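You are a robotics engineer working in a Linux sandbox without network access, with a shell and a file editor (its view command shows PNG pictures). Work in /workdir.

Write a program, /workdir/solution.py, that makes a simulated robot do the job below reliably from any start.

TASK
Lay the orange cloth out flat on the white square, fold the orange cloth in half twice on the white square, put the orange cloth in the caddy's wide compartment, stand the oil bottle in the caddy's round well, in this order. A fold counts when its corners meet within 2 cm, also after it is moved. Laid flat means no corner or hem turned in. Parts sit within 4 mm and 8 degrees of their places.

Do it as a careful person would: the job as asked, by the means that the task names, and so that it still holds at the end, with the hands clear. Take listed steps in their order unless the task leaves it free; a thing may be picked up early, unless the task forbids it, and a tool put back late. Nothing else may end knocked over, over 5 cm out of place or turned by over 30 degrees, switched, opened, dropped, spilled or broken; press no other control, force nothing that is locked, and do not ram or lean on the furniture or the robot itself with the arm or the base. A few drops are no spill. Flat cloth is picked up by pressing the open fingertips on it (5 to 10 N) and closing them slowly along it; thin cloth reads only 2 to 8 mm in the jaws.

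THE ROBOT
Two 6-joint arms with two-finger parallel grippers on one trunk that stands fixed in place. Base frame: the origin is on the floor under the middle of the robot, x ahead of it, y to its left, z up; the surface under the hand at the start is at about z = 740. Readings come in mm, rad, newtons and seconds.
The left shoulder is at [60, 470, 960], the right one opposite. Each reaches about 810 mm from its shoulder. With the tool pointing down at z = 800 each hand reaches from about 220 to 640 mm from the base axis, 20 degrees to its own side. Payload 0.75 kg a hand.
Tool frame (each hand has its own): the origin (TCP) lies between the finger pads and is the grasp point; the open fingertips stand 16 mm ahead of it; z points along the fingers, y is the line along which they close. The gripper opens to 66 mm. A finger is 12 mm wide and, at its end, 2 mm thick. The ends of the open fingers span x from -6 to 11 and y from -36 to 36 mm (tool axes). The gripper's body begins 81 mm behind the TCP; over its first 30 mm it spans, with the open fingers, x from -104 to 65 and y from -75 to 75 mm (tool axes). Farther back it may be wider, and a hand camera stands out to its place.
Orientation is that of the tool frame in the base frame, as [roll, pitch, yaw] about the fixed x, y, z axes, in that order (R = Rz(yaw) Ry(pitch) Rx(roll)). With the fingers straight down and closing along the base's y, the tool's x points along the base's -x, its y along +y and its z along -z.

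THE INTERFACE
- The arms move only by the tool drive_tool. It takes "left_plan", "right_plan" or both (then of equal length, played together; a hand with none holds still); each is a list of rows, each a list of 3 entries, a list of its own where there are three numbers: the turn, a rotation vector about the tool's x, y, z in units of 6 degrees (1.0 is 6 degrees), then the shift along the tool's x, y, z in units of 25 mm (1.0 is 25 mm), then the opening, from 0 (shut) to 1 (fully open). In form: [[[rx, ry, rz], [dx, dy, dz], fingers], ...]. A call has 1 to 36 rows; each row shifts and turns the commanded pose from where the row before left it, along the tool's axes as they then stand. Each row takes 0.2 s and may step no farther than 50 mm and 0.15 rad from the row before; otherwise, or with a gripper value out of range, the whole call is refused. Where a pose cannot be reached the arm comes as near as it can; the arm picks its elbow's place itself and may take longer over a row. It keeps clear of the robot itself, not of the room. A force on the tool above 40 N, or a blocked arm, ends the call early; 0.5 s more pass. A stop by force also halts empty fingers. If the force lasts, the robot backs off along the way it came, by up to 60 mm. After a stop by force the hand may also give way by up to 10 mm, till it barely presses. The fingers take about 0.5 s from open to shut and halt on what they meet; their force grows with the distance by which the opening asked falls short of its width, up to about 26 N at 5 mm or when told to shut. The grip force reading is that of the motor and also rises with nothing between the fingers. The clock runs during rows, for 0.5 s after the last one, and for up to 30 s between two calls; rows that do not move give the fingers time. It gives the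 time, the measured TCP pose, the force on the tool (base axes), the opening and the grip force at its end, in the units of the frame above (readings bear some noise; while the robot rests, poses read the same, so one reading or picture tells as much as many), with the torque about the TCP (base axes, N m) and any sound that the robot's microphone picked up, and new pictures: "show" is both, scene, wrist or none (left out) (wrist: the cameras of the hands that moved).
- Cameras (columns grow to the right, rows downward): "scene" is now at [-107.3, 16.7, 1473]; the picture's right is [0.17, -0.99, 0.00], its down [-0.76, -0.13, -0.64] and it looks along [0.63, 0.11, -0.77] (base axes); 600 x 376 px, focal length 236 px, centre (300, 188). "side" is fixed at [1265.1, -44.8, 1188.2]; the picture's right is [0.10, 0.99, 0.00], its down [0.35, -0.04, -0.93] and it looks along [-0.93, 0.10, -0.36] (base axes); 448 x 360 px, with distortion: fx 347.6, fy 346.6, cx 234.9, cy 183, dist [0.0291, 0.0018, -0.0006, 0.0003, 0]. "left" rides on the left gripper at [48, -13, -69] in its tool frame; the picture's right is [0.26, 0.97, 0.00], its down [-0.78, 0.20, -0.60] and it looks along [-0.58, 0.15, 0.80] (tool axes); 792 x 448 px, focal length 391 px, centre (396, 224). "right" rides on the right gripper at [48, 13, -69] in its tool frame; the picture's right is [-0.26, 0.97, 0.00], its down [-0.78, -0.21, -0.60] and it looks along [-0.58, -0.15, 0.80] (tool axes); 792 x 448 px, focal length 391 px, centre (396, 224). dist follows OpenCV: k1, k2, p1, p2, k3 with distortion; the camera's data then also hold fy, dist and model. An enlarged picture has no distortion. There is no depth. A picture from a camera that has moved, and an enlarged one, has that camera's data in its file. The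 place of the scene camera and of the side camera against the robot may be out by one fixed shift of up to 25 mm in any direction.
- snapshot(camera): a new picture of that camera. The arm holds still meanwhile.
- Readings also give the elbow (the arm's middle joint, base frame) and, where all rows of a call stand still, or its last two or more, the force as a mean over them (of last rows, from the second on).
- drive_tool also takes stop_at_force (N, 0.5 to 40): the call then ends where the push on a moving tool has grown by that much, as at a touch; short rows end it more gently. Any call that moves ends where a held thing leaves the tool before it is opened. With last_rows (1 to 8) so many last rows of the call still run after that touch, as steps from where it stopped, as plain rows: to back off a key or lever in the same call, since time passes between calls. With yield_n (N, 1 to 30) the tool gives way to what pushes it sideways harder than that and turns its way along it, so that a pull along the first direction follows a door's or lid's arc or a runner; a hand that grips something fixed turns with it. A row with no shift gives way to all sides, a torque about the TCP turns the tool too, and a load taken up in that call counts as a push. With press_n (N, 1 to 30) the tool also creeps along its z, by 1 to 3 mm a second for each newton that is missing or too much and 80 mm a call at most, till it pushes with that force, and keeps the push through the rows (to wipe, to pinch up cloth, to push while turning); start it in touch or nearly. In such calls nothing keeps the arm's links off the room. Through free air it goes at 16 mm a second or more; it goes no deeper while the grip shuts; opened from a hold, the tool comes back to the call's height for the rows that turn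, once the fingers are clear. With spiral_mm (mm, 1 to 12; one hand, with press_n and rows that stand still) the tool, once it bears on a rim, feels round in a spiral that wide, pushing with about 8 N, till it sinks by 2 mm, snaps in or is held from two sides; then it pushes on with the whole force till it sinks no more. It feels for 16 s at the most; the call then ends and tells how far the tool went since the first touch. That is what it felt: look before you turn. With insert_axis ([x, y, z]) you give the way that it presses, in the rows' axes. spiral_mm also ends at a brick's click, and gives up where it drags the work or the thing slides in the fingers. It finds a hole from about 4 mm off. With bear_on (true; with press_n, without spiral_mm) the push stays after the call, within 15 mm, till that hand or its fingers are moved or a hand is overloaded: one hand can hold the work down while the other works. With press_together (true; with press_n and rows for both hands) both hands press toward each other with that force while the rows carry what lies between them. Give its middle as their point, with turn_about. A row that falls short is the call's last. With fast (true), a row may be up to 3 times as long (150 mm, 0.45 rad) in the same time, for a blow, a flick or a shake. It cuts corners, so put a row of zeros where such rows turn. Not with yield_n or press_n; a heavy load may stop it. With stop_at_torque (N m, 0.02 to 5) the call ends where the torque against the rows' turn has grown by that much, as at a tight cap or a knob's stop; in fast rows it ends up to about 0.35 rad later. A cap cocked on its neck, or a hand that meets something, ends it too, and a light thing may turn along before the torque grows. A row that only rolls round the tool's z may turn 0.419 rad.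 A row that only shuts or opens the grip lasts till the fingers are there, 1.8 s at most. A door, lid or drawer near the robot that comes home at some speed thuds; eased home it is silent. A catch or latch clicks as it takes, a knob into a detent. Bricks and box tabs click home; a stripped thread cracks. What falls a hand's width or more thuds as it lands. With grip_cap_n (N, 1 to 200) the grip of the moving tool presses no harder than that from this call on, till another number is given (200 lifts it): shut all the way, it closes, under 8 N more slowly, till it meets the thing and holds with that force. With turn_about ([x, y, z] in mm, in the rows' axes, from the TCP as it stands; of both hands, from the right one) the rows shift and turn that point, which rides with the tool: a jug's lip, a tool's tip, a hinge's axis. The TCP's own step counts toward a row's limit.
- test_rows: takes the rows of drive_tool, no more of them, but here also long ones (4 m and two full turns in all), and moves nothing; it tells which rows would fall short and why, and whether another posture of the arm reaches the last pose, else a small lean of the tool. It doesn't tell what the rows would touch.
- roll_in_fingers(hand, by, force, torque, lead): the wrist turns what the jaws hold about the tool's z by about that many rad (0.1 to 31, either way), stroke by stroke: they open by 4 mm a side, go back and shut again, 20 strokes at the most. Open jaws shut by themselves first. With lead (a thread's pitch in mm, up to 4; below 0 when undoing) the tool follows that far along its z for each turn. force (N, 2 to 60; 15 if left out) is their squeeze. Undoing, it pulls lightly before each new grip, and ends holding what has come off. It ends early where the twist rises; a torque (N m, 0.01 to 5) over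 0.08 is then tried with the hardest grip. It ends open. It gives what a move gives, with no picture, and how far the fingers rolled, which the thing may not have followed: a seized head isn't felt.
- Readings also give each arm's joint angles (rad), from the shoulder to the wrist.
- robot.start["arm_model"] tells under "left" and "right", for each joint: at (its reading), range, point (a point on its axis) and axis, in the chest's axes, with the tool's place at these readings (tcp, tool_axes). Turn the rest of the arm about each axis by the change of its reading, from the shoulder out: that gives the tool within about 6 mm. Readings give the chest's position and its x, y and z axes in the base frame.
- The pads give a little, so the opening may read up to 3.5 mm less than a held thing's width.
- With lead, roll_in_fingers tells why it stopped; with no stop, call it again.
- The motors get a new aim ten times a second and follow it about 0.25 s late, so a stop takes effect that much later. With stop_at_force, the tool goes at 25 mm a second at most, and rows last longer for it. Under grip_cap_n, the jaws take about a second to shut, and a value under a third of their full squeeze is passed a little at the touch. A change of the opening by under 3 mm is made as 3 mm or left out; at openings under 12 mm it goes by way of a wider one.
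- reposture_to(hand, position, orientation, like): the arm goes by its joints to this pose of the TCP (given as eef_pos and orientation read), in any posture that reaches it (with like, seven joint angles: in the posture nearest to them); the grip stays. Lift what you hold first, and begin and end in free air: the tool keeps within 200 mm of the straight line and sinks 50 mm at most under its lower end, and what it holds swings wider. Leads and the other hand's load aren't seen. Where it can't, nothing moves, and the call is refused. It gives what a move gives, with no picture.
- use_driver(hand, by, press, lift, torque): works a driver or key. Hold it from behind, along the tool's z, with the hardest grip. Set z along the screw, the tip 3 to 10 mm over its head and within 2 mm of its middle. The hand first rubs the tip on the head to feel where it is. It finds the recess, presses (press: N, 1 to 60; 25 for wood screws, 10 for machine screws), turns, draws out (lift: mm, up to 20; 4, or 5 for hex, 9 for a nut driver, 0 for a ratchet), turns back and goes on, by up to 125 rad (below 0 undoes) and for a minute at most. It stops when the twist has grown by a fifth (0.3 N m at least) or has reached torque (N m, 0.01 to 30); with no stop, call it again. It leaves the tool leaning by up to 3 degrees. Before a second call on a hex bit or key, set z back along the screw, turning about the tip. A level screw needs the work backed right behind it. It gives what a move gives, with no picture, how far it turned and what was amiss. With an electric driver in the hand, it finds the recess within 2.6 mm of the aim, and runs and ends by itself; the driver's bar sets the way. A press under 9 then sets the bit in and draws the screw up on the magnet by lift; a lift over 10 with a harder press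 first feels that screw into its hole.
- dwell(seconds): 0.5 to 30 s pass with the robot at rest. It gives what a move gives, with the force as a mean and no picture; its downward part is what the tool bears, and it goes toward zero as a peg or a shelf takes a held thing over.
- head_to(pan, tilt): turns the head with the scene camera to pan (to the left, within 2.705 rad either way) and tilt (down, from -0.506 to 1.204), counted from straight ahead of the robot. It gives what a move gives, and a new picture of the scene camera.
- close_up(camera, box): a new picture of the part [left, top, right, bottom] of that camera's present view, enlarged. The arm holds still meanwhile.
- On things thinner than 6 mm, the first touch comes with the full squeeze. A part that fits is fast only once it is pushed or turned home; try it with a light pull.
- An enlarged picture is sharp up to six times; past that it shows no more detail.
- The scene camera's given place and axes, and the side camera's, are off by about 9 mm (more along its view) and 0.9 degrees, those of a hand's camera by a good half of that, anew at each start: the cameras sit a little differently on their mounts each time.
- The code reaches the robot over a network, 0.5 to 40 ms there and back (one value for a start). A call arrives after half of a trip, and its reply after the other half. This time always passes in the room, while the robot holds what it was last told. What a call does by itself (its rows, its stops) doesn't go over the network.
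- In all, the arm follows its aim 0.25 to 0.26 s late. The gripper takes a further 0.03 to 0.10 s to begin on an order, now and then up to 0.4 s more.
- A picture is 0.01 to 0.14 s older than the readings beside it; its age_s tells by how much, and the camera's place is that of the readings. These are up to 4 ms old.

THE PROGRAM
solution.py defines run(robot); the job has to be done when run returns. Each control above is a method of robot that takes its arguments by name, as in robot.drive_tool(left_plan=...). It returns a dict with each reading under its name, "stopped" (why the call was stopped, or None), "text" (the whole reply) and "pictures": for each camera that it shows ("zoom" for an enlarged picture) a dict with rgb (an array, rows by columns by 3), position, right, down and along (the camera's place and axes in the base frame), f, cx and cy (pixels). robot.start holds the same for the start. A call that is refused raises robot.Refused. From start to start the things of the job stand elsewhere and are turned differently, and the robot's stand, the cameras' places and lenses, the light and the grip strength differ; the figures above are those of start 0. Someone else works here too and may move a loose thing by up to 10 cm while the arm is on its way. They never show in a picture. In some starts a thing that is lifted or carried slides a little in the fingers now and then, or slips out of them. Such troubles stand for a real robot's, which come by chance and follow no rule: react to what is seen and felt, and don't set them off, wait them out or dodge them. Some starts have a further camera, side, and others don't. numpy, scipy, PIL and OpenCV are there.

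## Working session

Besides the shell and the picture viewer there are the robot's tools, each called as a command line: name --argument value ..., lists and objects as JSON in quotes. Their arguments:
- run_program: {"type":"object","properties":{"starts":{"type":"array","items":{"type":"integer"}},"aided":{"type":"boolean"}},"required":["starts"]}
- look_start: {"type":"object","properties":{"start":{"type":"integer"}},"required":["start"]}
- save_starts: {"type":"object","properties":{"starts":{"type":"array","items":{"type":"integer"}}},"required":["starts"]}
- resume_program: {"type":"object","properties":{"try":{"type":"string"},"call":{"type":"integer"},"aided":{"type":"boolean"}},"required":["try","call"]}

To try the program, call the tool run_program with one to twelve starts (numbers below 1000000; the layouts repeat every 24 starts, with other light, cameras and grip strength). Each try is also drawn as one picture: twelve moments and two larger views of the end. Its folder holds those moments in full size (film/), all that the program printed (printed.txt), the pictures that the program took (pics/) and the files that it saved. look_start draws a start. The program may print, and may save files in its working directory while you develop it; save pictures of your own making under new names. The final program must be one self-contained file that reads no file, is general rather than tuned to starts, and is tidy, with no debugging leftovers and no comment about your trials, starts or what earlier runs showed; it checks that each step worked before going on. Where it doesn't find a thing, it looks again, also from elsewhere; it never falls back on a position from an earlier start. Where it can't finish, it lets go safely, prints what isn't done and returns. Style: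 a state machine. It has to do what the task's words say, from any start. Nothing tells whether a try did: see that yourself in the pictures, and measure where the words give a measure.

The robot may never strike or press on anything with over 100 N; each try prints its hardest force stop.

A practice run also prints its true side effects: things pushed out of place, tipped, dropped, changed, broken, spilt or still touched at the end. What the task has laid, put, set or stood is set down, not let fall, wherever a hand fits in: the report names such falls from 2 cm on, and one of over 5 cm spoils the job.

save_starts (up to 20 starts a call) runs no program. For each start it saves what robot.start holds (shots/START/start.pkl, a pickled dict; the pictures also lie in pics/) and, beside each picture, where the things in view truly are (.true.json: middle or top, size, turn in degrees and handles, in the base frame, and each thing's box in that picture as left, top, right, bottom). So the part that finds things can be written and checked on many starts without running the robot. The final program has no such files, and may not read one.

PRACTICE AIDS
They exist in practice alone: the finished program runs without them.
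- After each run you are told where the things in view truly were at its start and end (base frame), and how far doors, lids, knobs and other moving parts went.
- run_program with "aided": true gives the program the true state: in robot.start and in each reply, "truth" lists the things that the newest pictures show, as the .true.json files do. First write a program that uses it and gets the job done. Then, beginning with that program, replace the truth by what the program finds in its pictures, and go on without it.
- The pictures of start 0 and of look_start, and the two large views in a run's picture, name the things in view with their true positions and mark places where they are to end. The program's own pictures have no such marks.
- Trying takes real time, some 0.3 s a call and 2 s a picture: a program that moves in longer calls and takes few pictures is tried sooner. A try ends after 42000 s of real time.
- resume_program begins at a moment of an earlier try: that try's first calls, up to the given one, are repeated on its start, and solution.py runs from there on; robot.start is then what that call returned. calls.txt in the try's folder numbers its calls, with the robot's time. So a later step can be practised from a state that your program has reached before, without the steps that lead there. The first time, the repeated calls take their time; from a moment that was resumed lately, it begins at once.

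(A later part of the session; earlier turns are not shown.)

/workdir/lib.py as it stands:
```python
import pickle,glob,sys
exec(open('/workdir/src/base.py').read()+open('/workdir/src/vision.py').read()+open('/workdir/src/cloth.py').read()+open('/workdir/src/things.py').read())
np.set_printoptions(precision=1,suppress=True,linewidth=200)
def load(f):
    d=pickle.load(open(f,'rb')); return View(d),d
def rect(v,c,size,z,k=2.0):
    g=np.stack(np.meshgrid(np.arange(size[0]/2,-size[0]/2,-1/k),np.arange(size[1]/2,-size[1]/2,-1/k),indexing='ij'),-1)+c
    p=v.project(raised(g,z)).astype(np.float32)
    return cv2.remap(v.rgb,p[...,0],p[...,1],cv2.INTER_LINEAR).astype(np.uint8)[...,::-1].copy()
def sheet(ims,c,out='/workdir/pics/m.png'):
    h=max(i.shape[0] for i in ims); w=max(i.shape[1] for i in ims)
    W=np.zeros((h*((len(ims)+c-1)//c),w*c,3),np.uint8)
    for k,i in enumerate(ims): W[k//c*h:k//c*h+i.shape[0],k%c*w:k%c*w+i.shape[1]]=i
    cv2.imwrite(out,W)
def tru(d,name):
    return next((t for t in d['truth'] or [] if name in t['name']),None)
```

```bash
cd /workdir && sed -n 1335,1720p solution.py
```

```text
CURLED = {3: 4.3, 0: 6.0}  # a near corner that looks cut off by more points up
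SCOOPS = ((0, 14, 12, 3.3), (-8, 17, 12, 3.3), (8, 15, 11, 3.3), (-16, 19, 11, 3.3), (14, 20, 10, 2.8),
          (0, 23, 9, 2.8), (-8, 22, 4, 2.0), (0, 28, 0, 2.0))  # place along the fold, depth, rise and thinnest hold


class Job:
    """A state machine: each state is a method that acts, checks the outcome and gives the next state, or None."""

    STEPS = ("lay the cloth flat on the square", "fold it in half twice", "put it in the caddy", "stand the bottle in the well")
    HEAD_POSES = ((0.0, 0.85), (-0.25, 0.95), (0.25, 0.75))

    def __init__(self, robot):
        self.robot = robot
        self.arms = Arms(robot)
        self.eyes = Eyes(robot, self.arms)
        self.handler = Handler(self.arms)
        self.done = [False] * len(self.STEPS)
        self.spent = collections.Counter()
        self.random = np.random.default_rng(0)
        self.square, self.view, self.cloth = None, None, None
        self.well, self.caddy_yaw, self.grip = None, 0.0, None
        self.just_held, self.flaps, self.cuts = [], [], None
        self.wear = np.zeros(4)  # how often each corner has been pinched
        self.spine_end, self.lower_corner, self.inset, self.overreach = None, None, 0.0, 0.0

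    def run(self):
        state = self.find_square
        while state and (self.arms.last["time_s"] < TIME_LIMIT or self.done[0]):
            try:
                state = state()
            except self.robot.Refused:
                state = self.start_over if self.spend("refusal", 3) else None
        try:
            self.free_hands()
            self.step_aside()
            self.park(["right"])
        except self.robot.Refused:
            print("Not done: take the hands clear")
        for step, done in zip(self.STEPS, self.done):
            if not done:
                print("Not done:", step)

    def spend(self, what, most):
        """Counts an attempt; False once there have been too many."""
        self.spent[what] += 1
        return self.spent[what] <= most

    def begin_anew(self):
        self.done = [False] * len(self.STEPS)
        self.spent["lay"] = self.spent["short"] = 0

    def free_hands(self):
        if self.grip:
            self.leave_bottle()
        if self.handler.held:
            self.handler.let_go(list(self.handler.held))

    def start_over(self):
        for hand in HANDS:
            self.arms.take_over(hand)
        self.free_hands()
        return self.find_square if self.square is None else self.take_bottle if self.done[2] else self.survey

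    # ------------------------------------------------------------ moving about and looking

    def park(self, hands=HANDS, wide=True):
        """Lifts the hands and takes them to the sides, out of the scene camera's way."""
        paths = {}
        for hand in hands:
            tip, axes = self.arms.aim(hand)
            place = np.array([340.0, 470.0 * SIDE[hand], 1010.0])
            if not wide:
                place = np.array([np.clip(tip[0], 330.0, 520.0), self.square[1] + 250.0 * SIDE[hand], 900.0])
                place[1] = SIDE[hand] * max(SIDE[hand] * place[1], 230.0)
            if norm(tip - place) > 30:
                paths[hand] = [(raised(tip, max(tip[2], 840.0)), axes), (place, attitude(-0.3 * SIDE[hand]), 36.0)]
        if paths:
            self.arms.move(paths, speed=240)
        for hand in hands:
            if hand in self.arms.unsure or norm(self.arms.miss(hand)) > 14:
                self.arms.take_over(hand)

    def step_aside(self):
        """Takes the left hand out of the view of the caddy and the bottle."""
        tip, axes = self.arms.aim("left")
        place = np.array([290.0, 610.0, 1030.0])
        if norm(tip - place) > 30:
            self.arms.move({"left": [(raised(tip, max(tip[2], 930.0)), axes), (place, attitude(0.5))]}, speed=240)

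    def find_square(self):
        """Finds the white square, and from the hands' pictures of it how the arms and cameras truly sit."""
        self.park()
        self.eyes.turn_head(*self.HEAD_POSES[self.spent["square"]])
        middle = rough_square(self.eyes.scene(raised(rectangle(np.array([520.0, 20.0]), (680, 800)), TABLE)))
        if middle is not None:
            scene = self.eyes.scene(raised(rectangle(middle, SQUARE + 130), TABLE))
            self.square = self.eyes.calibrate(middle, scene, self.shots_around(middle))
        if self.square is not None:
            return self.take_tip
        return self.find_square if self.spend("square", len(self.HEAD_POSES) - 1) else None

    def shots_around(self, middle):
        shots = {hand: [] for hand in HANDS}
        for around, distance, height in ((1.6, 370, 260), (2.4, 270, 330), (1.4, 250, 280), (1.8, 220, 180)):
            paths = {}
            for hand in HANDS:
                tip = raised(middle + distance * heading(SIDE[hand] * around), TABLE + height + 20 * self.spent["square"])
                tip[0] = np.clip(tip[0], 290.0, 560.0)
                toward = middle - tip[:2]
                paths[hand] = [(tip, attitude(bearing(toward), np.arctan2(norm(toward), height) - 0.42), FULL_OPEN)]
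            self.arms.move(paths, speed=240)
            self.arms.rest(HANDS, show="wrist")
            for hand in HANDS:
                shots[hand].append(self.eyes.raw_wrist(hand))
        return shots

    def see_cloth(self):
        zone = rectangle(self.square + [0, -170], (680, 820))
        outline = orange_outline(self.eyes.scene(raised(zone, TABLE)), self.square)
        if outline is not None:
            low, high = outline.points.min(0), outline.points.max(0)
            zone = rectangle((low + high) / 2, np.maximum(high - low + 70, (200, 460)))
            self.view = self.eyes.scene(raised(zone, TABLE))
            outline = orange_outline(self.view, self.square) or outline
        self.cloth = outline
        return outline

    def look_down(self, hand, place, back, z, tilt):
        """A hand's picture from above a place."""
        yaw = radial(hand, place)
        spot, tip = place - back * heading(yaw), self.arms.aim(hand)[0]
        height = max(z, TABLE + BOTTLE_HEIGHT + 45)
        self.arms.move({hand: [(raised(tip, max(tip[2], height)),),
                               (raised(spot, height), attitude(yaw, tilt), FULL_OPEN), (raised(spot, z),)]})
        self.arms.rest([hand], show="wrist")
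        return self.eyes.wrist(hand)

    def look_beside(self, hand, corner, yaw, floor, back, height):
        """A hand's close-up of the folded cloth's corners, from low on their right."""
        tip = raised(corner - [0, back], floor + height)
        self.arms.move({hand: [(tip + (60 + 1.5 * height) * UP, attitude(np.pi / 2), FULL_OPEN), (tip,)]})
        self.arms.rest([hand], show="wrist")
        view = self.eyes.close_up(hand, self.eyes.wrist(hand), raised(rectangle(corner + [-7, 17], (90, 100)), floor))
        return Stack(view, corner, yaw, floor)

    def caddy_views(self):
        """Pictures of the caddy and the bottle: the scene camera's, and as long as more are wanted, the left hand's."""
        self.step_aside()
        yield self.see_caddy()
        for offset in ((20, 420), (100, 300), (-60, 560)):
            view = self.look_down("left", self.square + offset, 0.0, TABLE + 300, 0.55)
            self.note_caddy(view)
            yield view
        self.step_aside()

    def see_caddy(self):
        view = self.eyes.scene(raised(rectangle(self.square + [20, 420], (520, 560)), CADDY_TOP))
        self.note_caddy(view)
        return view

    def note_caddy(self, view):
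        """Finds the well and the caddy's heading; a well that is hidden keeps its last place."""
        well = find_well(view, self.square + [100, 330], 140)
        if well is not None:
            self.well, self.caddy_yaw = well, caddy_yaw(view, well)

    def find_caddy(self):
        return any(self.well is not None for _ in self.caddy_views())

    def on_table(self, pinch):
        offset = pinch.middle - self.square
        return bool(pinch.stance) and offset[0] > 14 - TABLE_FRONT and offset[1] > 14 - TABLE_RIGHT

    # ------------------------------------------------------------ states that lay the cloth flat

    def survey(self):
        """Looks at the free cloth and picks the next step from how open it lies."""
        self.done = [False] * len(self.STEPS)
        self.park(wide=False)
        cloth = self.see_cloth()
        if cloth is None:
            return self.search_cloth
        sheet = Sheet(cloth)
        slack = 1.0 + 0.1 * np.clip(self.spent["lay"] - 4, 0, 4)
        turned_in = sheet.cuts > TURNED_IN * slack
        curl = {k: sheet.cuts[k] / CURLED[k] for k in NEAR}
        final = self.wear[list(NEAR)].sum() <= self.wear[list(FAR)].sum() or self.spent["lay"] > 2
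        if self.lies_spread():
            rounds, before, self.cuts = self.spent["smooth"], self.cuts, sheet.cuts
            self.flaps = [k for k in range(4) if turned_in[k] and (rounds <= 1 or sheet.cuts[k] < before[k] - 3)
                          or rounds == 0 and final and (k in FAR or curl[k] > 1)]
            if self.flaps and self.spend("smooth", 4):
                return self.smooth_corners
        slack += 0.25 * np.clip(self.wear[list(FAR)].mean() - 1, 0, 1)  # one more lay would bring worn corners near
        if final and not turned_in.any() and max(curl.values()) < slack ** 2 and self.lies_open(1.9):
            if self.lies_open(slack) and self.lies_on_square():
                self.done[0] = True
                return self.fold_once
            if self.spend("tug", 2):
                return self.tug
        if cloth.area > 0.58 * CLOTH ** 2 and self.spent["hem"] < (6 if cloth.area > 0.85 * CLOTH ** 2 else 3):
            return self.take_hem
        return self.take_tip

    def lies_spread(self):
        """Whether nothing but corners is turned in."""
        sheet = Sheet(self.cloth)
        return self.cloth.area > 0.93 * CLOTH ** 2 and sheet.fill > 0.94 and max(sheet.waviness) < 30

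    def lies_open(self, slack):
        """Whether the outline is a full rectangle with straight sides."""
        sheet = Sheet(self.cloth)
        return (self.cloth.area > (1.02 - 0.035 * slack) * CLOTH ** 2 and sheet.fill > 1 - 0.015 * slack
                and max(sheet.waviness) < 9 * slack and abs(sheet.sides[0] - sheet.sides[2]) < 12 * slack)

    def lies_on_square(self):
        return np.abs(self.cloth.points - self.square).max() < SQUARE / 2 + 1 and abs(Sheet(self.cloth).yaw) < 0.13

    def flat_place(self):
        """Where the open cloth is best laid: on the square, as near to the hands' common reach as that allows."""
        return self.square + np.clip([470.0, 0.0] - self.square, [-22, -18], [22, 18])

    def corner_pinches(self, sheet, pair, insets, opening):
        """For the left and the right corner of a pair, as far as insets names them and the hands reach them."""
        pinches = [Pinch(hand, sheet.corners[k] + insets[k] * sheet.inward[k], sheet.inward[k], opening, partner=sheet.corners[other])
                   for hand, k, other in zip(HANDS, pair, pair[::-1]) if k in insets]
        pinches = [pinch for pinch in pinches if self.on_table(pinch)]
        if pinches:
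            self.park([hand for hand in HANDS if hand not in (pinch.hand for pinch in pinches)], wide=False)
        return pinches

    def smooth_corners(self):
        """A corner that has been pinched stays folded over until a finger has pressed it flat."""
        sheet = Sheet(self.cloth)
        insets = {k: max(-3.0, min(2 * sheet.gaps[k] - 42, sheet.gaps[k] - 4)) for k in self.flaps}
        for pair in (NEAR, FAR):
            pinches = self.corner_pinches(sheet, pair, insets, FULL_OPEN)
            if pinches:
                self.handler.smooth(pinches)
        return self.survey

    def slide_to(self, place):
        """Two fingertips near the leading corners slide the open cloth to a place and pull it straight."""
        sheet = Sheet(self.cloth)
        ahead = 1.0 if place[0] > sheet.middle[0] else -1.0
        for behind, inside in ((32.0, 18.0), (45.0, 15.0), (60.0, 13.0), (80.0, 13.0), (110.0, 13.0)):
            strokes = {}
            for hand, index in zip(HANDS, FAR if ahead > 0 else NEAR):
                inset = np.array([ahead * behind, SIDE[hand] * inside])
                goal = place + np.array([ahead * np.mean(sheet.sides[::2]), SIDE[hand] * (sheet.sides[2 - int(ahead)] + 8)]) / 2
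                strokes[hand] = (sheet.corners[index] - turned(inset, sheet.yaw), goal - inset)
            if self.handler.drag(strokes):
                return True
        return False

    def tug(self):
        return self.survey if self.slide_to(self.flat_place()) else self.take_hem

    def take_tip(self):
        """The right hand takes the likeliest corner and draws the cloth out by it."""
        self.park()
        cloth = self.see_cloth()
        if cloth is None:
            return self.search_cloth
        tips = [(corner_odds(self.view, cloth, tip) + self.random.uniform(0.0, 0.3), tip) for tip in cloth.tips]
        tips += [(-9.0, Tip(point, unit(cloth.middle - point))) for point in cloth.points[::20]]
        choices = []
        for odds, tip in tips:
            pinch = Pinch.at_tip("right", tip, opening=30.0 + 8.0 * min(self.spent["miss"], 2))
            if self.on_table(pinch):
                again = any(norm(tip.place - spot) < 50 for spot in self.just_held)
                choices.append((odds - 0.5 * pinch.tilt - 2.0 * pinch.askew - 2.5 * again, pinch))
        self.just_held, self.spent["hem"] = [], 0
        if not choices:
            return self.fetch
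        return self.draw_out(max(choices, key=lambda choice: choice[0])[1])

    def draw_out(self, pinch):
        return self.lay_kite if self.handler.pinch([pinch]) else self.miss_tip

    def miss_tip(self):
        self.spent["miss"] += 1
        self.handler.let_go(["right"])
        return self.take_tip

    def lay_kite(self):
        self.park(["left"])
        start = np.array([max(335.0, self.square[0] - 225), min(self.square[1] + 240, 175.0)])
        if not self.handler.lay_kite(start, start + 540 * heading(-1.36)):
            return self.miss_tip
        self.spent["miss"] = self.spent["tail"] = self.spent["apex"] = 0
        return self.take_tail

    def search_cloth(self):
        """Cloth that the scene camera doesn't show on the table is looked for in the caddy, and with the hands' cameras."""
        if not self.spend("search", 4):
            return None
        self.park()
        if self.see_cloth():
            return self.survey
        spots = covered_floor(self.see_caddy(), self.well, self.caddy_yaw) if self.find_caddy() else []
        if spots:
            return self.bring(Pinch("left", np.mean(spots, 0) - [0, 20], [0, 1], 40.0, floor=CADDY_FLOOR + 2), 230.0)
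        for hand, offset in (("left", (0, 100)), ("right", (-100, -250)), ("right", (100, -350))):
            self.cloth = orange_outline(self.look_down(hand, self.square + offset, 0.0, TABLE + 300, 0.55), self.square)
            self.park([hand])
            if self.cloth:
                return self.fetch
        return None

    def fetch(self):
        """Cloth with no tip in the right hand's reach is taken anywhere by its edge, with either hand."""
        cloth = self.cloth
        pinches = [Pinch(hand, point, cloth.middle - point, 40.0) for point in cloth.points[::10] for hand in HANDS]
        pinches = [pinch for pinch in pinches if self.on_table(pinch)]
        if not pinches or not self.spend("fetch", 4):
            return None
        return self.bring(min(pinches, key=lambda pinch: pinch.tilt + pinch.askew + abs(pinch.middle[1]) / 500), 40.0)

    def bring(self, pinch, height):
        """Takes the cloth by this pinch to where both hands reach it."""
        if pinch.stance and self.handler.pinch([pinch]):
            self.arms.move({pinch.hand: [(raised(pinch.middle, TABLE + height),), (raised([400.0, 0.0], TABLE + height),),
                                         (raised([370.0, -120.0 * SIDE[pinch.hand]], TABLE + 20),)]}, speed=160)
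            self.handler.let_go([pinch.hand])
        else:
            self.handler.let_go([pinch.hand], floor=pinch.floor)
        return self.take_tip

    def drop_anchor(self):
        self.just_held = [self.arms.pose("right")[0][:2]]
        self.handler.let_go(list(self.handler.held) or ["right"])
        return self.take_tip

    def take_tail(self):
        """The left hand takes the hem near the far end; stretched between the hands, the cloth hangs as a triangle."""
        cloth = self.see_cloth()
        if cloth is None:
            return self.drop_anchor
        anchor = self.arms.pose("right")[0][:2]
        reaches = np.linalg.norm(cloth.points - anchor, axis=1)
        index = int(np.argmax(reaches))
        tail, choices = cloth.points[index], []
        for way in (1, -1):
            steps = int(np.clip(cloth.edge_from(index, way)[2] - 26, 46, 80) / Outline.STEP)
            before, spot, after = cloth.points[(index + way * steps + np.array([-9, 0, 9])) % len(reaches)]
            pinch = Pinch.along_hem("left", spot, way * (after - before), turned(after - before, np.pi / 2), 9.0, 36.0)
            spread = abs(cross2(unit(spot - tail), unit(anchor - tail)))
            if self.on_table(pinch) and spread > 0.4:
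                choices.append((min(spread, 0.75) + steps / 100 - 0.2 * pinch.tilt, pinch))
        if not choices or reaches.max() < 352 - 14 * min(self.spent["short"], 3):
            self.spent["short"] += 1
            return self.drop_anchor
        if not self.handler.pinch([max(choices, key=lambda choice: choice[0])[1]]):
            self.handler.let_go(["left"])
            self.park(["left"])
            return self.take_tail if self.spend("tail", 3) else self.drop_anchor
        span = norm(self.arms.pose("left")[0][:2] - anchor) + 5
        start = np.array([max(275.0, self.square[0] - 275), min(self.square[1] + 185, 175.0) - span / 2])
        if not self.handler.lay(start, start + [335, 0], 227.0, span, slack=15.0):
            self.handler.let_go(HANDS)
            return self.survey
        self.handler.let_go(["left"])
        return self.take_apex

    def take_apex(self):
        """The triangle's apex is a neighbour of the held corner; by these two the cloth hangs open."""
        self.park(["left"], wide=False)
        cloth = self.see_cloth()
        if cloth is None or not self.handler.holds("right"):
            return self.drop_anchor
        anchor = self.arms.pose("right")[0][:2]
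        apex = cloth.farthest(cloth.points @ heading(np.pi + 0.25))
        pinch = Pinch.at_tip("left", apex, anchor)
        if not (self.on_table(pinch) and 205 < norm(apex.place - anchor) < 335):
            return self.drop_anchor
        if not self.handler.pinch([pinch]):
            self.handler.let_go(["left"])
            return self.take_apex if self.spend("apex", 3) else self.drop_anchor
        self.wear = self.wear.mean() + np.array([1, 0, 0, 1])
        return self.lay_toward

    def take_hem(self):
        """Both hands take the two soundest neighbouring corners of the roughly spread cloth, to turn it over by them.

        What was tucked under then lies on top. Corners that have been held stay curled up a little. That does no harm
```

```bash
cd /workdir && sed -n 1720,2068p solution.py
```

```text
        What was tucked under then lies on top. Corners that have been held stay curled up a little. That does no harm
        at the far hem, which is folded inside, so the last lay is one away from the robot, by the near corners.
        """
        sheet, choices = Sheet(self.cloth), []
        is_spread = self.lies_spread()
        tips = sheet.tips
        if is_spread:
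            tips = [Tip(corner + gap * inward, inward) if cut > TURNED_IN else tip
                    for tip, corner, inward, gap, cut in zip(tips, sheet.corners, sheet.inward, sheet.gaps, sheet.cuts)]
        flaws = 6.0 * np.maximum(sheet.skews - 0.06, 0.0) + np.clip(sheet.cuts - TURNED_IN, 0.0, 9.0) / 3
        for pair, liking in ((NEAR, 0.7 * is_spread), (FAR, 0.0), ((2, 3), -0.4), ((0, 1), -0.4)):
            left, right = (tips[k] for k in pair)
            line = left.place - right.place
            pinches = [Pinch.at_tip("left", left, right.place), Pinch.at_tip("right", right, left.place)]
            clean = left.cornerness + right.cornerness
            if (all(map(self.on_table, pinches)) and 205 < norm(line) < 335 and unit(line)[1] > -0.25
                    and (clean > 1.2 or self.cloth.area > 0.75 * CLOTH ** 2)):
                again = sum(norm(tip.place - spot) < 60 for tip in (left, right) for spot in self.just_held)
                value = liking - flaws[list(pair)].sum() - max(280 - norm(line), 0) / 20
                value -= sum(0.2 * p.tilt + p.askew for p in pinches)
                wear = self.wear[[pair[1], (pair[0] + 2) % 4, (pair[1] + 2) % 4, pair[0]]] + [1, 0, 0, 1]
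                value -= 0.3 * np.clip(wear[[0, 3] if pair == FAR else [1, 2]] - 1, 0, 2).sum()
                if not is_spread:
                    value += 0.3 * clean - 0.2 * again + self.random.uniform(0, 0.4)
                choices.append((value, pair, pinches, wear))
        if not choices:
            return self.take_tip
        self.spent["hem"] += 1
        _, pair, pinches, wear = max(choices, key=lambda choice: choice[0])
        if not self.handler.pinch(pinches):
            self.handler.let_go(HANDS)
            return self.survey
        self.wear = wear
        return self.lay_toward if pair == FAR else self.lay_away

    def held_span(self):
        """How far apart the hands have to be to stretch the hem between them."""
        span = norm(self.arms.pose("left")[0] - self.arms.pose("right")[0])
        return span + np.clip(276 - span, 3, 16)

    def farthest(self, reach, y):
        """How far ahead both hands get with the held cloth's middle at y, each within this reach of its shoulder."""
        aside = SHOULDER["left"][1] + abs(y) - self.held_span() / 2
        return SHOULDER["left"][0] + np.sqrt(reach ** 2 - aside ** 2)

    def lay_toward(self):
        end = max(np.clip(self.square[0] - 155, 287.0, 315.0), self.square[0] - TABLE_FRONT + 35)
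        return self.lay_open(min(end + 375, self.farthest(745.0, self.flat_place()[1])), end)

    def lay_away(self):
        nearest = max(STAND_FRONT + 30, self.square[0] - TABLE_FRONT - 20)
        end = min(max(self.flat_place()[0] + CLOTH / 2, nearest + 345), self.farthest(705.0, self.flat_place()[1]))
        self.wear = self.wear[[1, 0, 3, 2]]
        return self.lay_open(max(end - 375, nearest), end)

    def lay_open(self, start, end):
        """Hung by two corners, the cloth falls open; it is laid down so that the free hem trails."""
        y = self.flat_place()[1]
        laid = self.handler.lay(np.array([start, y]), np.array([end, y]), 288.0, self.held_span(), by_corners=True)
        self.just_held = [self.arms.pose(hand)[0][:2] for hand in HANDS]
        if laid:
            self.handler.slip_off(HANDS)
        else:
            self.handler.let_go(HANDS)
        self.spent["lay"] += 1
        self.spent["tug"] = self.spent["smooth"] = 0
        return self.survey

    # ------------------------------------------------------------ states that fold the cloth and put it away

    def fold_once(self):
        """Lifted by the middles of its side hems, the cloth hangs in half; it is laid down so, spine first."""
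        arms, sheet = self.arms, Sheet(self.cloth)
        corners = [self.cloth.hem_end(corner, other) for corner, other in zip(sheet.corners, sheet.corners[::-1])]
        pinches = []
        for hand, near, far in (("left", 3, 2), ("right", 0, 1)):
            along = unit(corners[far] - corners[near])
            middle = (corners[near] + corners[far]) / 2
            pinches.append(Pinch.along_hem(hand, middle, along, self.cloth.middle - middle, 11.0, 40.0, True))
        if not all(map(self.on_table, pinches)):
            return self.take_hem
        if pinches[0].yaw < 0:
            pinches[0].face_about()  # the left hand needs half a turn to the right for the second fold
        if not self.handler.pinch(pinches):
            self.handler.let_go(HANDS)
            return self.survey
        self.inset = self.cloth.depth(arms.pose("left")[0])
        span = norm(arms.pose("left")[0] - arms.pose("right")[0])
        room = (SQUARE - np.mean(sheet.sides[1::2])) / 2 - 8
        end = np.array([max(self.square[0] - 158, 345.0 if self.square[1] > -30 else 0.0),
                        self.square[1] + np.clip(60 - self.square[1], 8 - room, room)])
        start = np.array([np.clip(self.farthest(720.0, end[1]), end[0] + 200, end[0] + 300), end[1]])
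        if not self.handler.lay(start, end, np.mean(sheet.sides[::2]) / 2 - 15, span + 6, ease=4.0, slack=11.0):
            self.handler.let_go(HANDS)
            return self.survey
        self.spine_end = arms.pose("right")[0][:2]
        self.handler.let_go(["right"], sweep=(-22.0, 0.0))
        return self.fold_twice

    def fold_twice(self):
        """The left hand, which has kept its hold, folds the strip's left half onto the right one."""
        self.park(["right"])
        sheet = Sheet(self.cloth) if self.see_cloth() else None
        start = self.arms.pose("left")[0][:2]
        along = unit(self.spine_end - start)
        edge = sheet and crossing((start, along), (sheet.corners[0], unit(sheet.corners[1] - sheet.corners[0])))
        if edge is None or norm(edge - self.spine_end) > 35 or not 125 < sheet.sides[0] < 175:
            self.handler.let_go(["left"])
            return self.survey
        if bulging(self.view, self.cloth, sheet):
            self.handler.let_go(["left"])
            self.step_aside()
            return self.shake_out
        stretch = max(norm(edge - SHOULDER["left"][:2]) - 707, 0.0)  # the longest reach swings the flap farther
        flare = np.clip((sheet.corners[1] - sheet.corners[0]) @ along, -4.5, 5.5)  # the free corners are the ones to meet
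        allowance = np.array([3.4, 1.7] if norm(self.spine_end - start) > 282 else [8.9, -0.8])  # for a long or a short strip
        allowance += [1.2 * flare - self.inset - stretch / 4 + self.overreach, -flare]
        self.handler.fan(edge + turned(allowance, bearing(along)))
        self.spent["spine"], self.lower_corner = 0, sheet.corners[1]
        return self.pat_corner

    def pat_corner(self):
        """A finger smooths down the four corners, where a curled one would prop up the others."""
        self.step_aside()
        if self.see_cloth() is None:
            return self.survey
        sheet = Sheet(self.cloth)
        pinch = Pinch("right", sheet.corners[1] - 3.0 * sheet.inward[1], sheet.inward[1], FULL_OPEN)
        if self.on_table(pinch):
            self.handler.smooth([pinch])
            self.park(["right"])
        return self.check_quarter

    def check_quarter(self):
        self.step_aside()
        if self.see_cloth() is None:
            return self.survey
        sides = Sheet(self.cloth).sides
        if sides.min() < 130 or sides.max() > 185:
            return self.survey
        return self.take_spine if self.done[1] else self.check_corners

    def judge_fold(self, spread, is_rumpled, jut=0.0):
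        """Notes whether the corners meet. True if they don't, and there is time to fold anew.

        A flap that lay short is carried a little farther the next time, and one that jutted out less far.
        """
        meet = spread < CORNERS_MEET[min(self.spent["refold"], len(CORNERS_MEET) - 1)]
        if not meet:
            self.overreach = np.clip(self.overreach + max(5.0 - jut / 2, -4.0), -6.0, 6.0)
        self.done[1] = meet and not is_rumpled
        self.spent["refold"] += not self.done[1]
        return not self.done[1] and self.arms.last["time_s"] < REFOLD_LIMIT

    def check_corners(self):
        """A flap that lies short shows in a close-up; one that juts out hides the rest, but has widened the outline."""
        sheet = Sheet(self.cloth)
        jut = max((self.lower_corner - sheet.corners[1]) @ heading(sheet.yaw + np.pi / 2), 0.0)
        stack = self.look_beside("right", sheet.corners[1], sheet.yaw, TABLE, 55.0, 25.0)
        self.park(["right"])
        spread = max(stack.corner_spread(), np.hypot(1.5 * jut, Stack.HEIGHT))
        if self.judge_fold(spread, rumpled(self.view, sheet.corners[1], sheet.yaw, TABLE), jut):
            return self.shake_out
        return self.take_spine

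    def shake_out(self):
        """A fold that has missed is undone by a pleat of its top corner, to be made anew."""
        self.begin_anew()
        if self.see_cloth() is None:
            return self.survey
        sheet = Sheet(self.cloth)
        pinch = Pinch("right", sheet.corners[1] + 24 * sheet.inward[1], sheet.inward[1], 33.0)
        return self.draw_out(pinch) if self.on_table(pinch) else self.take_tip

    def take_spine(self):
        """The left hand takes the middle of the last fold, which faces the caddy and wraps all the layers."""
        if not self.find_caddy():
            return None
        if not self.spend("spine", len(SCOOPS)):
            return self.shake_out
        corners = Sheet(self.cloth).corners
        aside, depth, rise, thinnest = SCOOPS[self.spent["spine"] - 1]
        along = unit(corners[2] - corners[3])
        self.handler.scoop(corners[2:].mean(0) + aside * along, turned(along, -np.pi / 2), depth, rise)
        if self.handler.holds("left") and self.arms.width("left") > thinnest:
            return self.stow_cloth
        self.handler.slip_off(["left"])
        return self.check_quarter

    def stow_cloth(self):
        """Trailing behind the hand, the folded cloth slides over the caddy's wall and sinks into the compartment.

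        The hand stays high till the end has left the wall, which would else whip over and fold forward.
        It rights itself on the way, since a leaning gripper would reach as far as the bottle.
        """
        arms = self.arms
        tip, axes = arms.aim("left")
        arms.move({"left": [(raised(tip[:2] - 30 * unit(axes[:2, 2]), TABLE + 38),)]}, speed=110)
        middle, way = self.well - WELL_TO_COMPARTMENT * heading(self.caddy_yaw), heading(self.caddy_yaw + np.pi / 2)
        path = ((-175, 75, SCOOP_LEAN), (-60, 72, 0.7), (12, 72, 0.4), (55, 34, 0.08))
        self.handler.put_down({"left": [(raised(middle + gone * way, TABLE + height), leant(attitude(self.caddy_yaw), -way, lean))
                                        for gone, height, lean in path]}, 100)
        self.handler.let_go(["left"], floor=CADDY_FLOOR + 6)
        return self.check_stowed

    def check_stowed(self):
        """A quarter that covers the middle of the compartment's floor lies within its walls."""
        self.step_aside()
        if self.see_cloth():
            return self.check_quarter
        self.view = self.see_caddy()
        if len(covered_floor(self.view, self.well, self.caddy_yaw)) < 6:
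            return self.survey
        self.done[2] = True
        return self.check_layers if self.done[1] else self.take_bottle

    def check_layers(self):
        """A fold that has come apart in the caddy is taken out by a pleat of its top corner, to be made anew."""
        corner = self.well + turned(STOWED_CORNER - [WELL_TO_COMPARTMENT, 0], self.caddy_yaw)
        stack = self.look_beside("left", corner, self.caddy_yaw, CADDY_FLOOR, 46.0, 50.0)
        if not self.judge_fold(stack.hem_spread(), rumpled(self.view, corner, self.caddy_yaw, CADDY_FLOOR)):
            return self.take_bottle
        self.begin_anew()
        inward = heading(self.caddy_yaw + 0.75 * np.pi)
        return self.bring(Pinch("left", corner + 30 * inward, inward, 33.0, floor=CADDY_FLOOR + 2), 230.0)

    # ------------------------------------------------------------ states that stand the bottle in the well

    def see_bottle(self):
        """The bottle's foot, wherever it stands upright; or None."""
        for view in self.caddy_views():
            for floor, around, reach in ((TABLE, self.square + [40, 480], 220), (CADDY_TOP, self.well, 110)):
                place = find_bottle(view, around, reach, floor)
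                if place is not None:
                    return raised(place, floor)
        return None

    def take_bottle(self):
        foot = self.see_bottle() if self.spend("bottle", 8) else None
        if foot is None:
            return None
        yaw = radial("left", self.well)
        stance = level_attitude("left", raised(self.well + 12 * heading(yaw), 870), yaw)
        tilt = max(0.18, stance[1] if stance else 0.6)
        well = find_well(self.look_down("left", self.well, 38, CADDY_TOP + 78, tilt), self.well, 25)
        if well is None:
            return self.take_bottle
        view = self.look_down("left", foot[:2], 12, foot[2] + BOTTLE_HEIGHT + 34, tilt)
        place = find_bottle(view, foot[:2], 40, foot[2], False)
        if place is None:
            return self.take_bottle
        outward = raised(heading(radial("left", place)), 0.0)
        grip = raised(place, foot[2] + 60) + 2 * outward
        self.arms.move({"left": [(grip + 45 * UP - 8 * outward,), (grip,), (None, None, 46.0), (None, None, 0.0), (None,)]},
                       speed=120)
        self.arms.rest(["left"], show="wrist")
        self.grip = BottleGrip(raised(place, foot[2]), tilt, well - self.well, self.eyes.wrist("left"), self.arms.pose("left"))
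        self.spent["insertion"] = 0
        return self.carry_bottle if self.holds_bottle() else self.leave_bottle

    def holds_bottle(self):
        return abs(self.arms.width("left") - BOTTLE + 2) < 4

    def move_bottle(self, feet, speed):
        """Takes the held bottle's foot through (place, lean) pairs. True if it is still in the jaws."""
        path = [self.grip.pose(foot, lean) for foot, lean in feet]
        return self.arms.move({"left": path}, speed=speed, through_slips=False) and self.holds_bottle()

    def watch_grip(self):
        """Allows for a bottle that has moved in the jaws. False if it isn't recognised there."""
        self.arms.rest(["left"], show="wrist")
        return self.grip.follow(self.eyes.wrist("left"), self.arms.pose("left"))

    def beside_caddy(self, foot):
        """The place on the table from which the way to the well is shortest."""
        local = turned(foot[:2] - self.well, -self.caddy_yaw)
        return self.well + turned([-10.0, (1 if local[1] > -60 else -1) * (COMPARTMENT[1] / 2 + 55)], self.caddy_yaw)

    def carry_bottle(self):
        """Low round the caddy to the side of the well, then up and over it."""
        foot = self.grip.foot(*self.arms.pose("left"))
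        low, side = max(foot[2], TABLE) + 14, self.beside_caddy(foot)
        if abs(turned(foot[:2] - self.well, -self.caddy_yaw)[1]) < COMPARTMENT[1] / 2 + 25:
            side = foot[:2]
        if not (self.move_bottle([(raised(foot, low), 0.0), (raised(side, low), 0.0)], 55) and self.watch_grip()):
            return self.leave_bottle
        before = self.well
        self.see_caddy()
        if norm(self.well - before) < 2.5:
            self.well = before
        over = raised(self.well + self.grip.well_error, CADDY_TOP + 18)
        for place in (raised(side, over[2]), over):
            if not self.move_bottle([(place, 0.0)], 55):
                return self.leave_bottle
            self.watch_grip()
        return self.insert_bottle

    def insert_bottle(self):
        """The leaning bottle dips its edge into the well, which centres it; then it is righted and lowered."""
        rim = raised(self.well + self.grip.well_error, CADDY_TOP)
        outward = raised(heading(radial("left", rim)), 0.0)

        def dipped(lean, depth, beyond):
            return rim + beyond * outward + (BOTTLE / 2 * np.sin(lean) - depth) * UP, lean

        if not self.move_bottle([dipped(0.3, -6.0, 3.0)], 60):
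            return self.leave_bottle
        rim = rim - np.clip(self.arms.miss("left"), -3, 3)
        self.move_bottle([dipped(0.3, 5.0, 2.0), dipped(0.3, 7.0, -1.0)], 20)
        self.move_bottle([dipped(lean, depth, -2.0) for lean, depth in ((0.24, 7.5), (0.18, 8.0), (0.12, 9.0), (0.06, 10.0))]
                         + [dipped(0.0, 11.0, 0.0), dipped(0.0, 18.0, 0.0)], 20)
        if self.arms.miss("left")[2] < 6:
            self.move_bottle([dipped(0.0, CADDY_TOP - CADDY_FLOOR + 1.0, 0.0)], 35)
        if not self.holds_bottle() or self.grip.foot(*self.arms.pose("left"))[2] < CADDY_TOP - 12:
            return self.leave_bottle
        self.move_bottle([dipped(0.0, -18.0, 0.0)], 60)
        self.watch_grip()
        if self.spend("insertion", 2):
            self.grip.well_error = self.grip.well_error + turned([2.5, 0.0], 2.4 * self.spent["insertion"])
            return self.insert_bottle
        side = self.beside_caddy(rim)
        self.move_bottle([dipped(0.0, -25.0, 0.0), (raised(side, CADDY_TOP + 25), 0.0)], 55)
        return self.leave_bottle

    def leave_bottle(self):
        """Sets down what is still held where it is, opens the hand and lifts it clear."""
        arms = self.arms
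        if arms.width("left") > 15 and self.grip.foot(*arms.pose("left"))[2] > CADDY_FLOOR + 4:
            self.watch_grip()
            foot = self.grip.foot(*arms.pose("left"))
            if foot[2] > CADDY_TOP - 12 or norm(foot[:2] - self.well) > WELL:
                self.move_bottle([(foot, 0.0)], 40)
            arms.move({"left": [self.grip.pose(raised(foot, TABLE - 3), 0.0)]}, speed=25, stop_at_force=12)
        tip, axes = arms.pose("left")
        arms.move({"left": [(tip, axes), (None, None, 48.0), (None, None, FULL_OPEN), (None,)]})
        self.grip = None
        arms.move({"left": [(tip - 45 * axes[:, 2],), (raised(tip - 45 * axes[:, 2], tip[2] + 110),)]}, speed=120)
        return self.check_bottle

    def check_bottle(self):
        """The cap has to stand over the well, at the height of a bottle on the well's floor."""
        self.step_aside()
        view = self.eyes.scene(raised(rectangle(self.well + [50, 0], (330, 300)), CADDY_TOP))
        self.done[3] = find_bottle(view, self.well, 12, CADDY_FLOOR, False) is not None
        return None if self.done[3] else self.take_bottle


def run(robot):
    Job(robot).run()
```

```bash
cd /workdir && sed -n 1326,1337p solution.py; cat an119.py; grep -n "class Sheet" -A62 solution.py
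```

```text
        return fit.fun < -0.5


# ---------------------------------------------------------------- the job

NEAR, FAR = (3, 0), (2, 1)  # the corners for the left and the right hand
TIME_LIMIT, REFOLD_LIMIT = 1400.0, 900.0  # seconds
CORNERS_MEET = (18.5, 18.5, 20.5, 23.5)  # how far apart they may look, at the first and at later folds
TURNED_IN = 9.5  # a corner that looks cut off by more is folded
CURLED = {3: 4.3, 0: 6.0}  # a near corner that looks cut off by more points up
SCOOPS = ((0, 14, 12, 3.3), (-8, 17, 12, 3.3), (8, 15, 11, 3.3), (-16, 19, 11, 3.3), (14, 20, 10, 2.8),
          (0, 23, 9, 2.8), (-8, 22, 4, 2.0), (0, 28, 0, 2.0))  # place along the fold, depth, rise and thinnest hold
# an119.py RUN: for an unaided run, the program's own measures on its kept close-ups
from lib import *
import json
def pic(f):
    c=json.load(open(f[:-3]+'json')); c['rgb']=cv2.imread(f)[...,::-1]; return View(c)
SQ={}
for ks,S in (((0,7),(450,60)),((1,3,6,14,17,19,22),(500,10)),((2,9,16,20),(550,60)),((4,),(450,10)),((5,),(500,110)),((8,15,21),(400,10)),((10,12,18,23),(600,10)),((11,),(500,-90)),((13,),(550,10))):
    for k in ks: SQ[k]=np.array(S,float)
for D in sorted(glob.glob(f'runs/{sys.argv[1]}_start*/')):
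    s=int(D.split('start')[1][:-1]); S=SQ[s%24]; fs=sorted(glob.glob(D+'pics/*_zoom.png')); out=[]
    for i,f in enumerate(fs):
        c=json.load(open(f[:-3]+'json'))
        if not (c['position'][2]<920 and c['along'][2]<-.5): continue
        cv,v=pic(f),pic(fs[i-1])
        if c['position'][1]<S[1]+150:
            sh=Sheet(orange_outline(v,S)); mid=cv.on_plane(cv.size/2,740)-[-7,17]
            best=[Stack(cv,mid+[dx,dy],sh.yaw,740).corner_spread() for dx,dy in ((0,0),(5,-8),(0,-12))]
            out.append('sq%s~%.0f%s'%(f[-12:-9],np.median(best),' RUMPLED'*int(rumpled(v,sh.corners[1],sh.yaw,740))))
        else:
            w=find_well(v,S+[100,330],100); y=caddy_yaw(v,w)
            out.append('caddy%s%s'%(f[-12:-9],' RUMPLED'*int(rumpled(v,w+turned(STOWED_CORNER-[WELL_TO_COMPARTMENT,0],y),y,746))))
    print(s,' | '.join(out))
667:class Sheet:
668-    """An outline taken as four-sided. Corners run near right, far right, far left, near left."""
669-
670-    def __init__(self, outline):
671-        points = outline.points
672-        box = cv2.boxPoints(cv2.minAreaRect(outline.contour))
673-        yaw = wrapped(bearing(box[1] - box[0]), np.pi / 2)
674-        scores = [points @ heading(yaw + (k - 1.5) * np.pi / 2) for k in range(4)]
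675-        self.tips = [outline.farthest(score) for score in scores]
676-        ends = [int(np.argmax(score)) for score in scores]
677-        lines, self.waviness = [], []
678-        for first, last in zip(ends, ends[1:] + ends[:1]):
679-            side = np.roll(points, -first, 0)[:max((last - first) % len(points), 6)]
680-            side = side[len(side) // 6:-(len(side) // 6)]
681-            lines.append(fitted_line(side))
682-            self.waviness.append(float(np.abs(cross2(side - lines[-1][0], lines[-1][1])).max()))
683-        frame = [crossing(line, before) for line, before in zip(lines, lines[-1:] + lines[:-1])]
684-        frame = np.array([points[end] if corner is None else corner for corner, end in zip(frame, ends)])
685-        self.fill = outline.area / max(cv2.contourArea(frame.astype(np.float32)), 1.0)
686-        self.corners = np.array([outline.corner_near(corner) for corner in frame])
687-        edges = np.roll(self.corners, -1, 0) - self.corners
688-        self.sides = np.linalg.norm(edges, axis=1)
689-        self.inward = [unit(unit(ahead) - unit(behind)) for ahead, behind in zip(edges, np.roll(edges, 1, 0))]
690-        self.skews = np.abs(np.sum(edges * np.roll(edges, 1, 0), 1)) / (self.sides * np.roll(self.sides, 1) + 1e-9)
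691-        self.gaps, bluntness = np.array([outline.cut_at(*pair) for pair in zip(self.corners, self.inward)]).T
692-        self.cuts = np.maximum(bluntness, self.gaps - 3.5)
693-        self.middle = self.corners.mean(0)
694-        self.yaw = bearing(edges[0] - edges[2] + turned(edges[1] - edges[3], -np.pi / 2))
695-
696-
697-class Tip:
698-    """A convex bend of the outline."""
699-
700-    def __init__(self, place, inward, angle=2.4, runs=(0, 0), bluntness=10.0):
701-        self.place, self.inward, self.angle = place, inward, angle
702-        # Where a fold crosses a hem the outline is obtuse, so a sharper tip is likely one of the cloth's corners.
703-        self.cornerness = float(np.interp(np.degrees(angle), [20, 45, 80, 96, 110], [0.5, 0.75, 1.0, 1.0, 0.05])
704-                                * np.interp(min(runs), [20, 45], [0.6, 1.0])
705-                                * np.interp(bluntness * np.sin(angle / 2), [3, 10], [1.0, 0.5]))
706-
707-
708-def corner_odds(view, outline, tip):
709-    """The log odds that a tip of crumpled cloth is a corner: it is sharp, sticks out and lies too flat to cast a shadow.
710-
711-    Tips on the far side are often just the crests of folds.
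712-    """
713-    light = np.log(view.rgb[..., 0] + 6)
714-    beside = np.array([tip.place + run * turned(tip.inward, way * tip.angle / 2)
715-                       + 3.5 * turned(tip.inward, way * (tip.angle + np.pi) / 2)
716-                       for run in range(2, 26, 2) for way in (1, -1)])
717-    close, clear = (sample(light, view.project(raised(points, TABLE)))
718-                    for points in (beside, beside + 1.2 * (beside - tip.place - 10 * tip.inward)))
719-    shadow = np.clip(np.median(clear) - np.percentile(close, 20), 0.0, 0.6)
720-    prominence = norm(tip.place - outline.middle) / np.linalg.norm(outline.points - outline.middle, axis=1).max()
721-    return (1.75 * prominence + tip.inward @ [1.6, -1.0] - 5.7 * max(tip.angle - 1.66, 0.0)
722-            + 0.57 * outline.depth(tip.place) - 3.2 * shadow)
723-
724-
725-def orange_outline(view, square):
726-    """The largest orange patch on the table to the right of the caddy, or None."""
727-    rgb, z = cv2.GaussianBlur(view.rgb, (0, 0), 0.7), TABLE + 1.5
728-    pixels = np.stack(np.indices(rgb.shape[:2])[::-1], -1)
729-    offset = view.on_plane(pixels, z) - square
```

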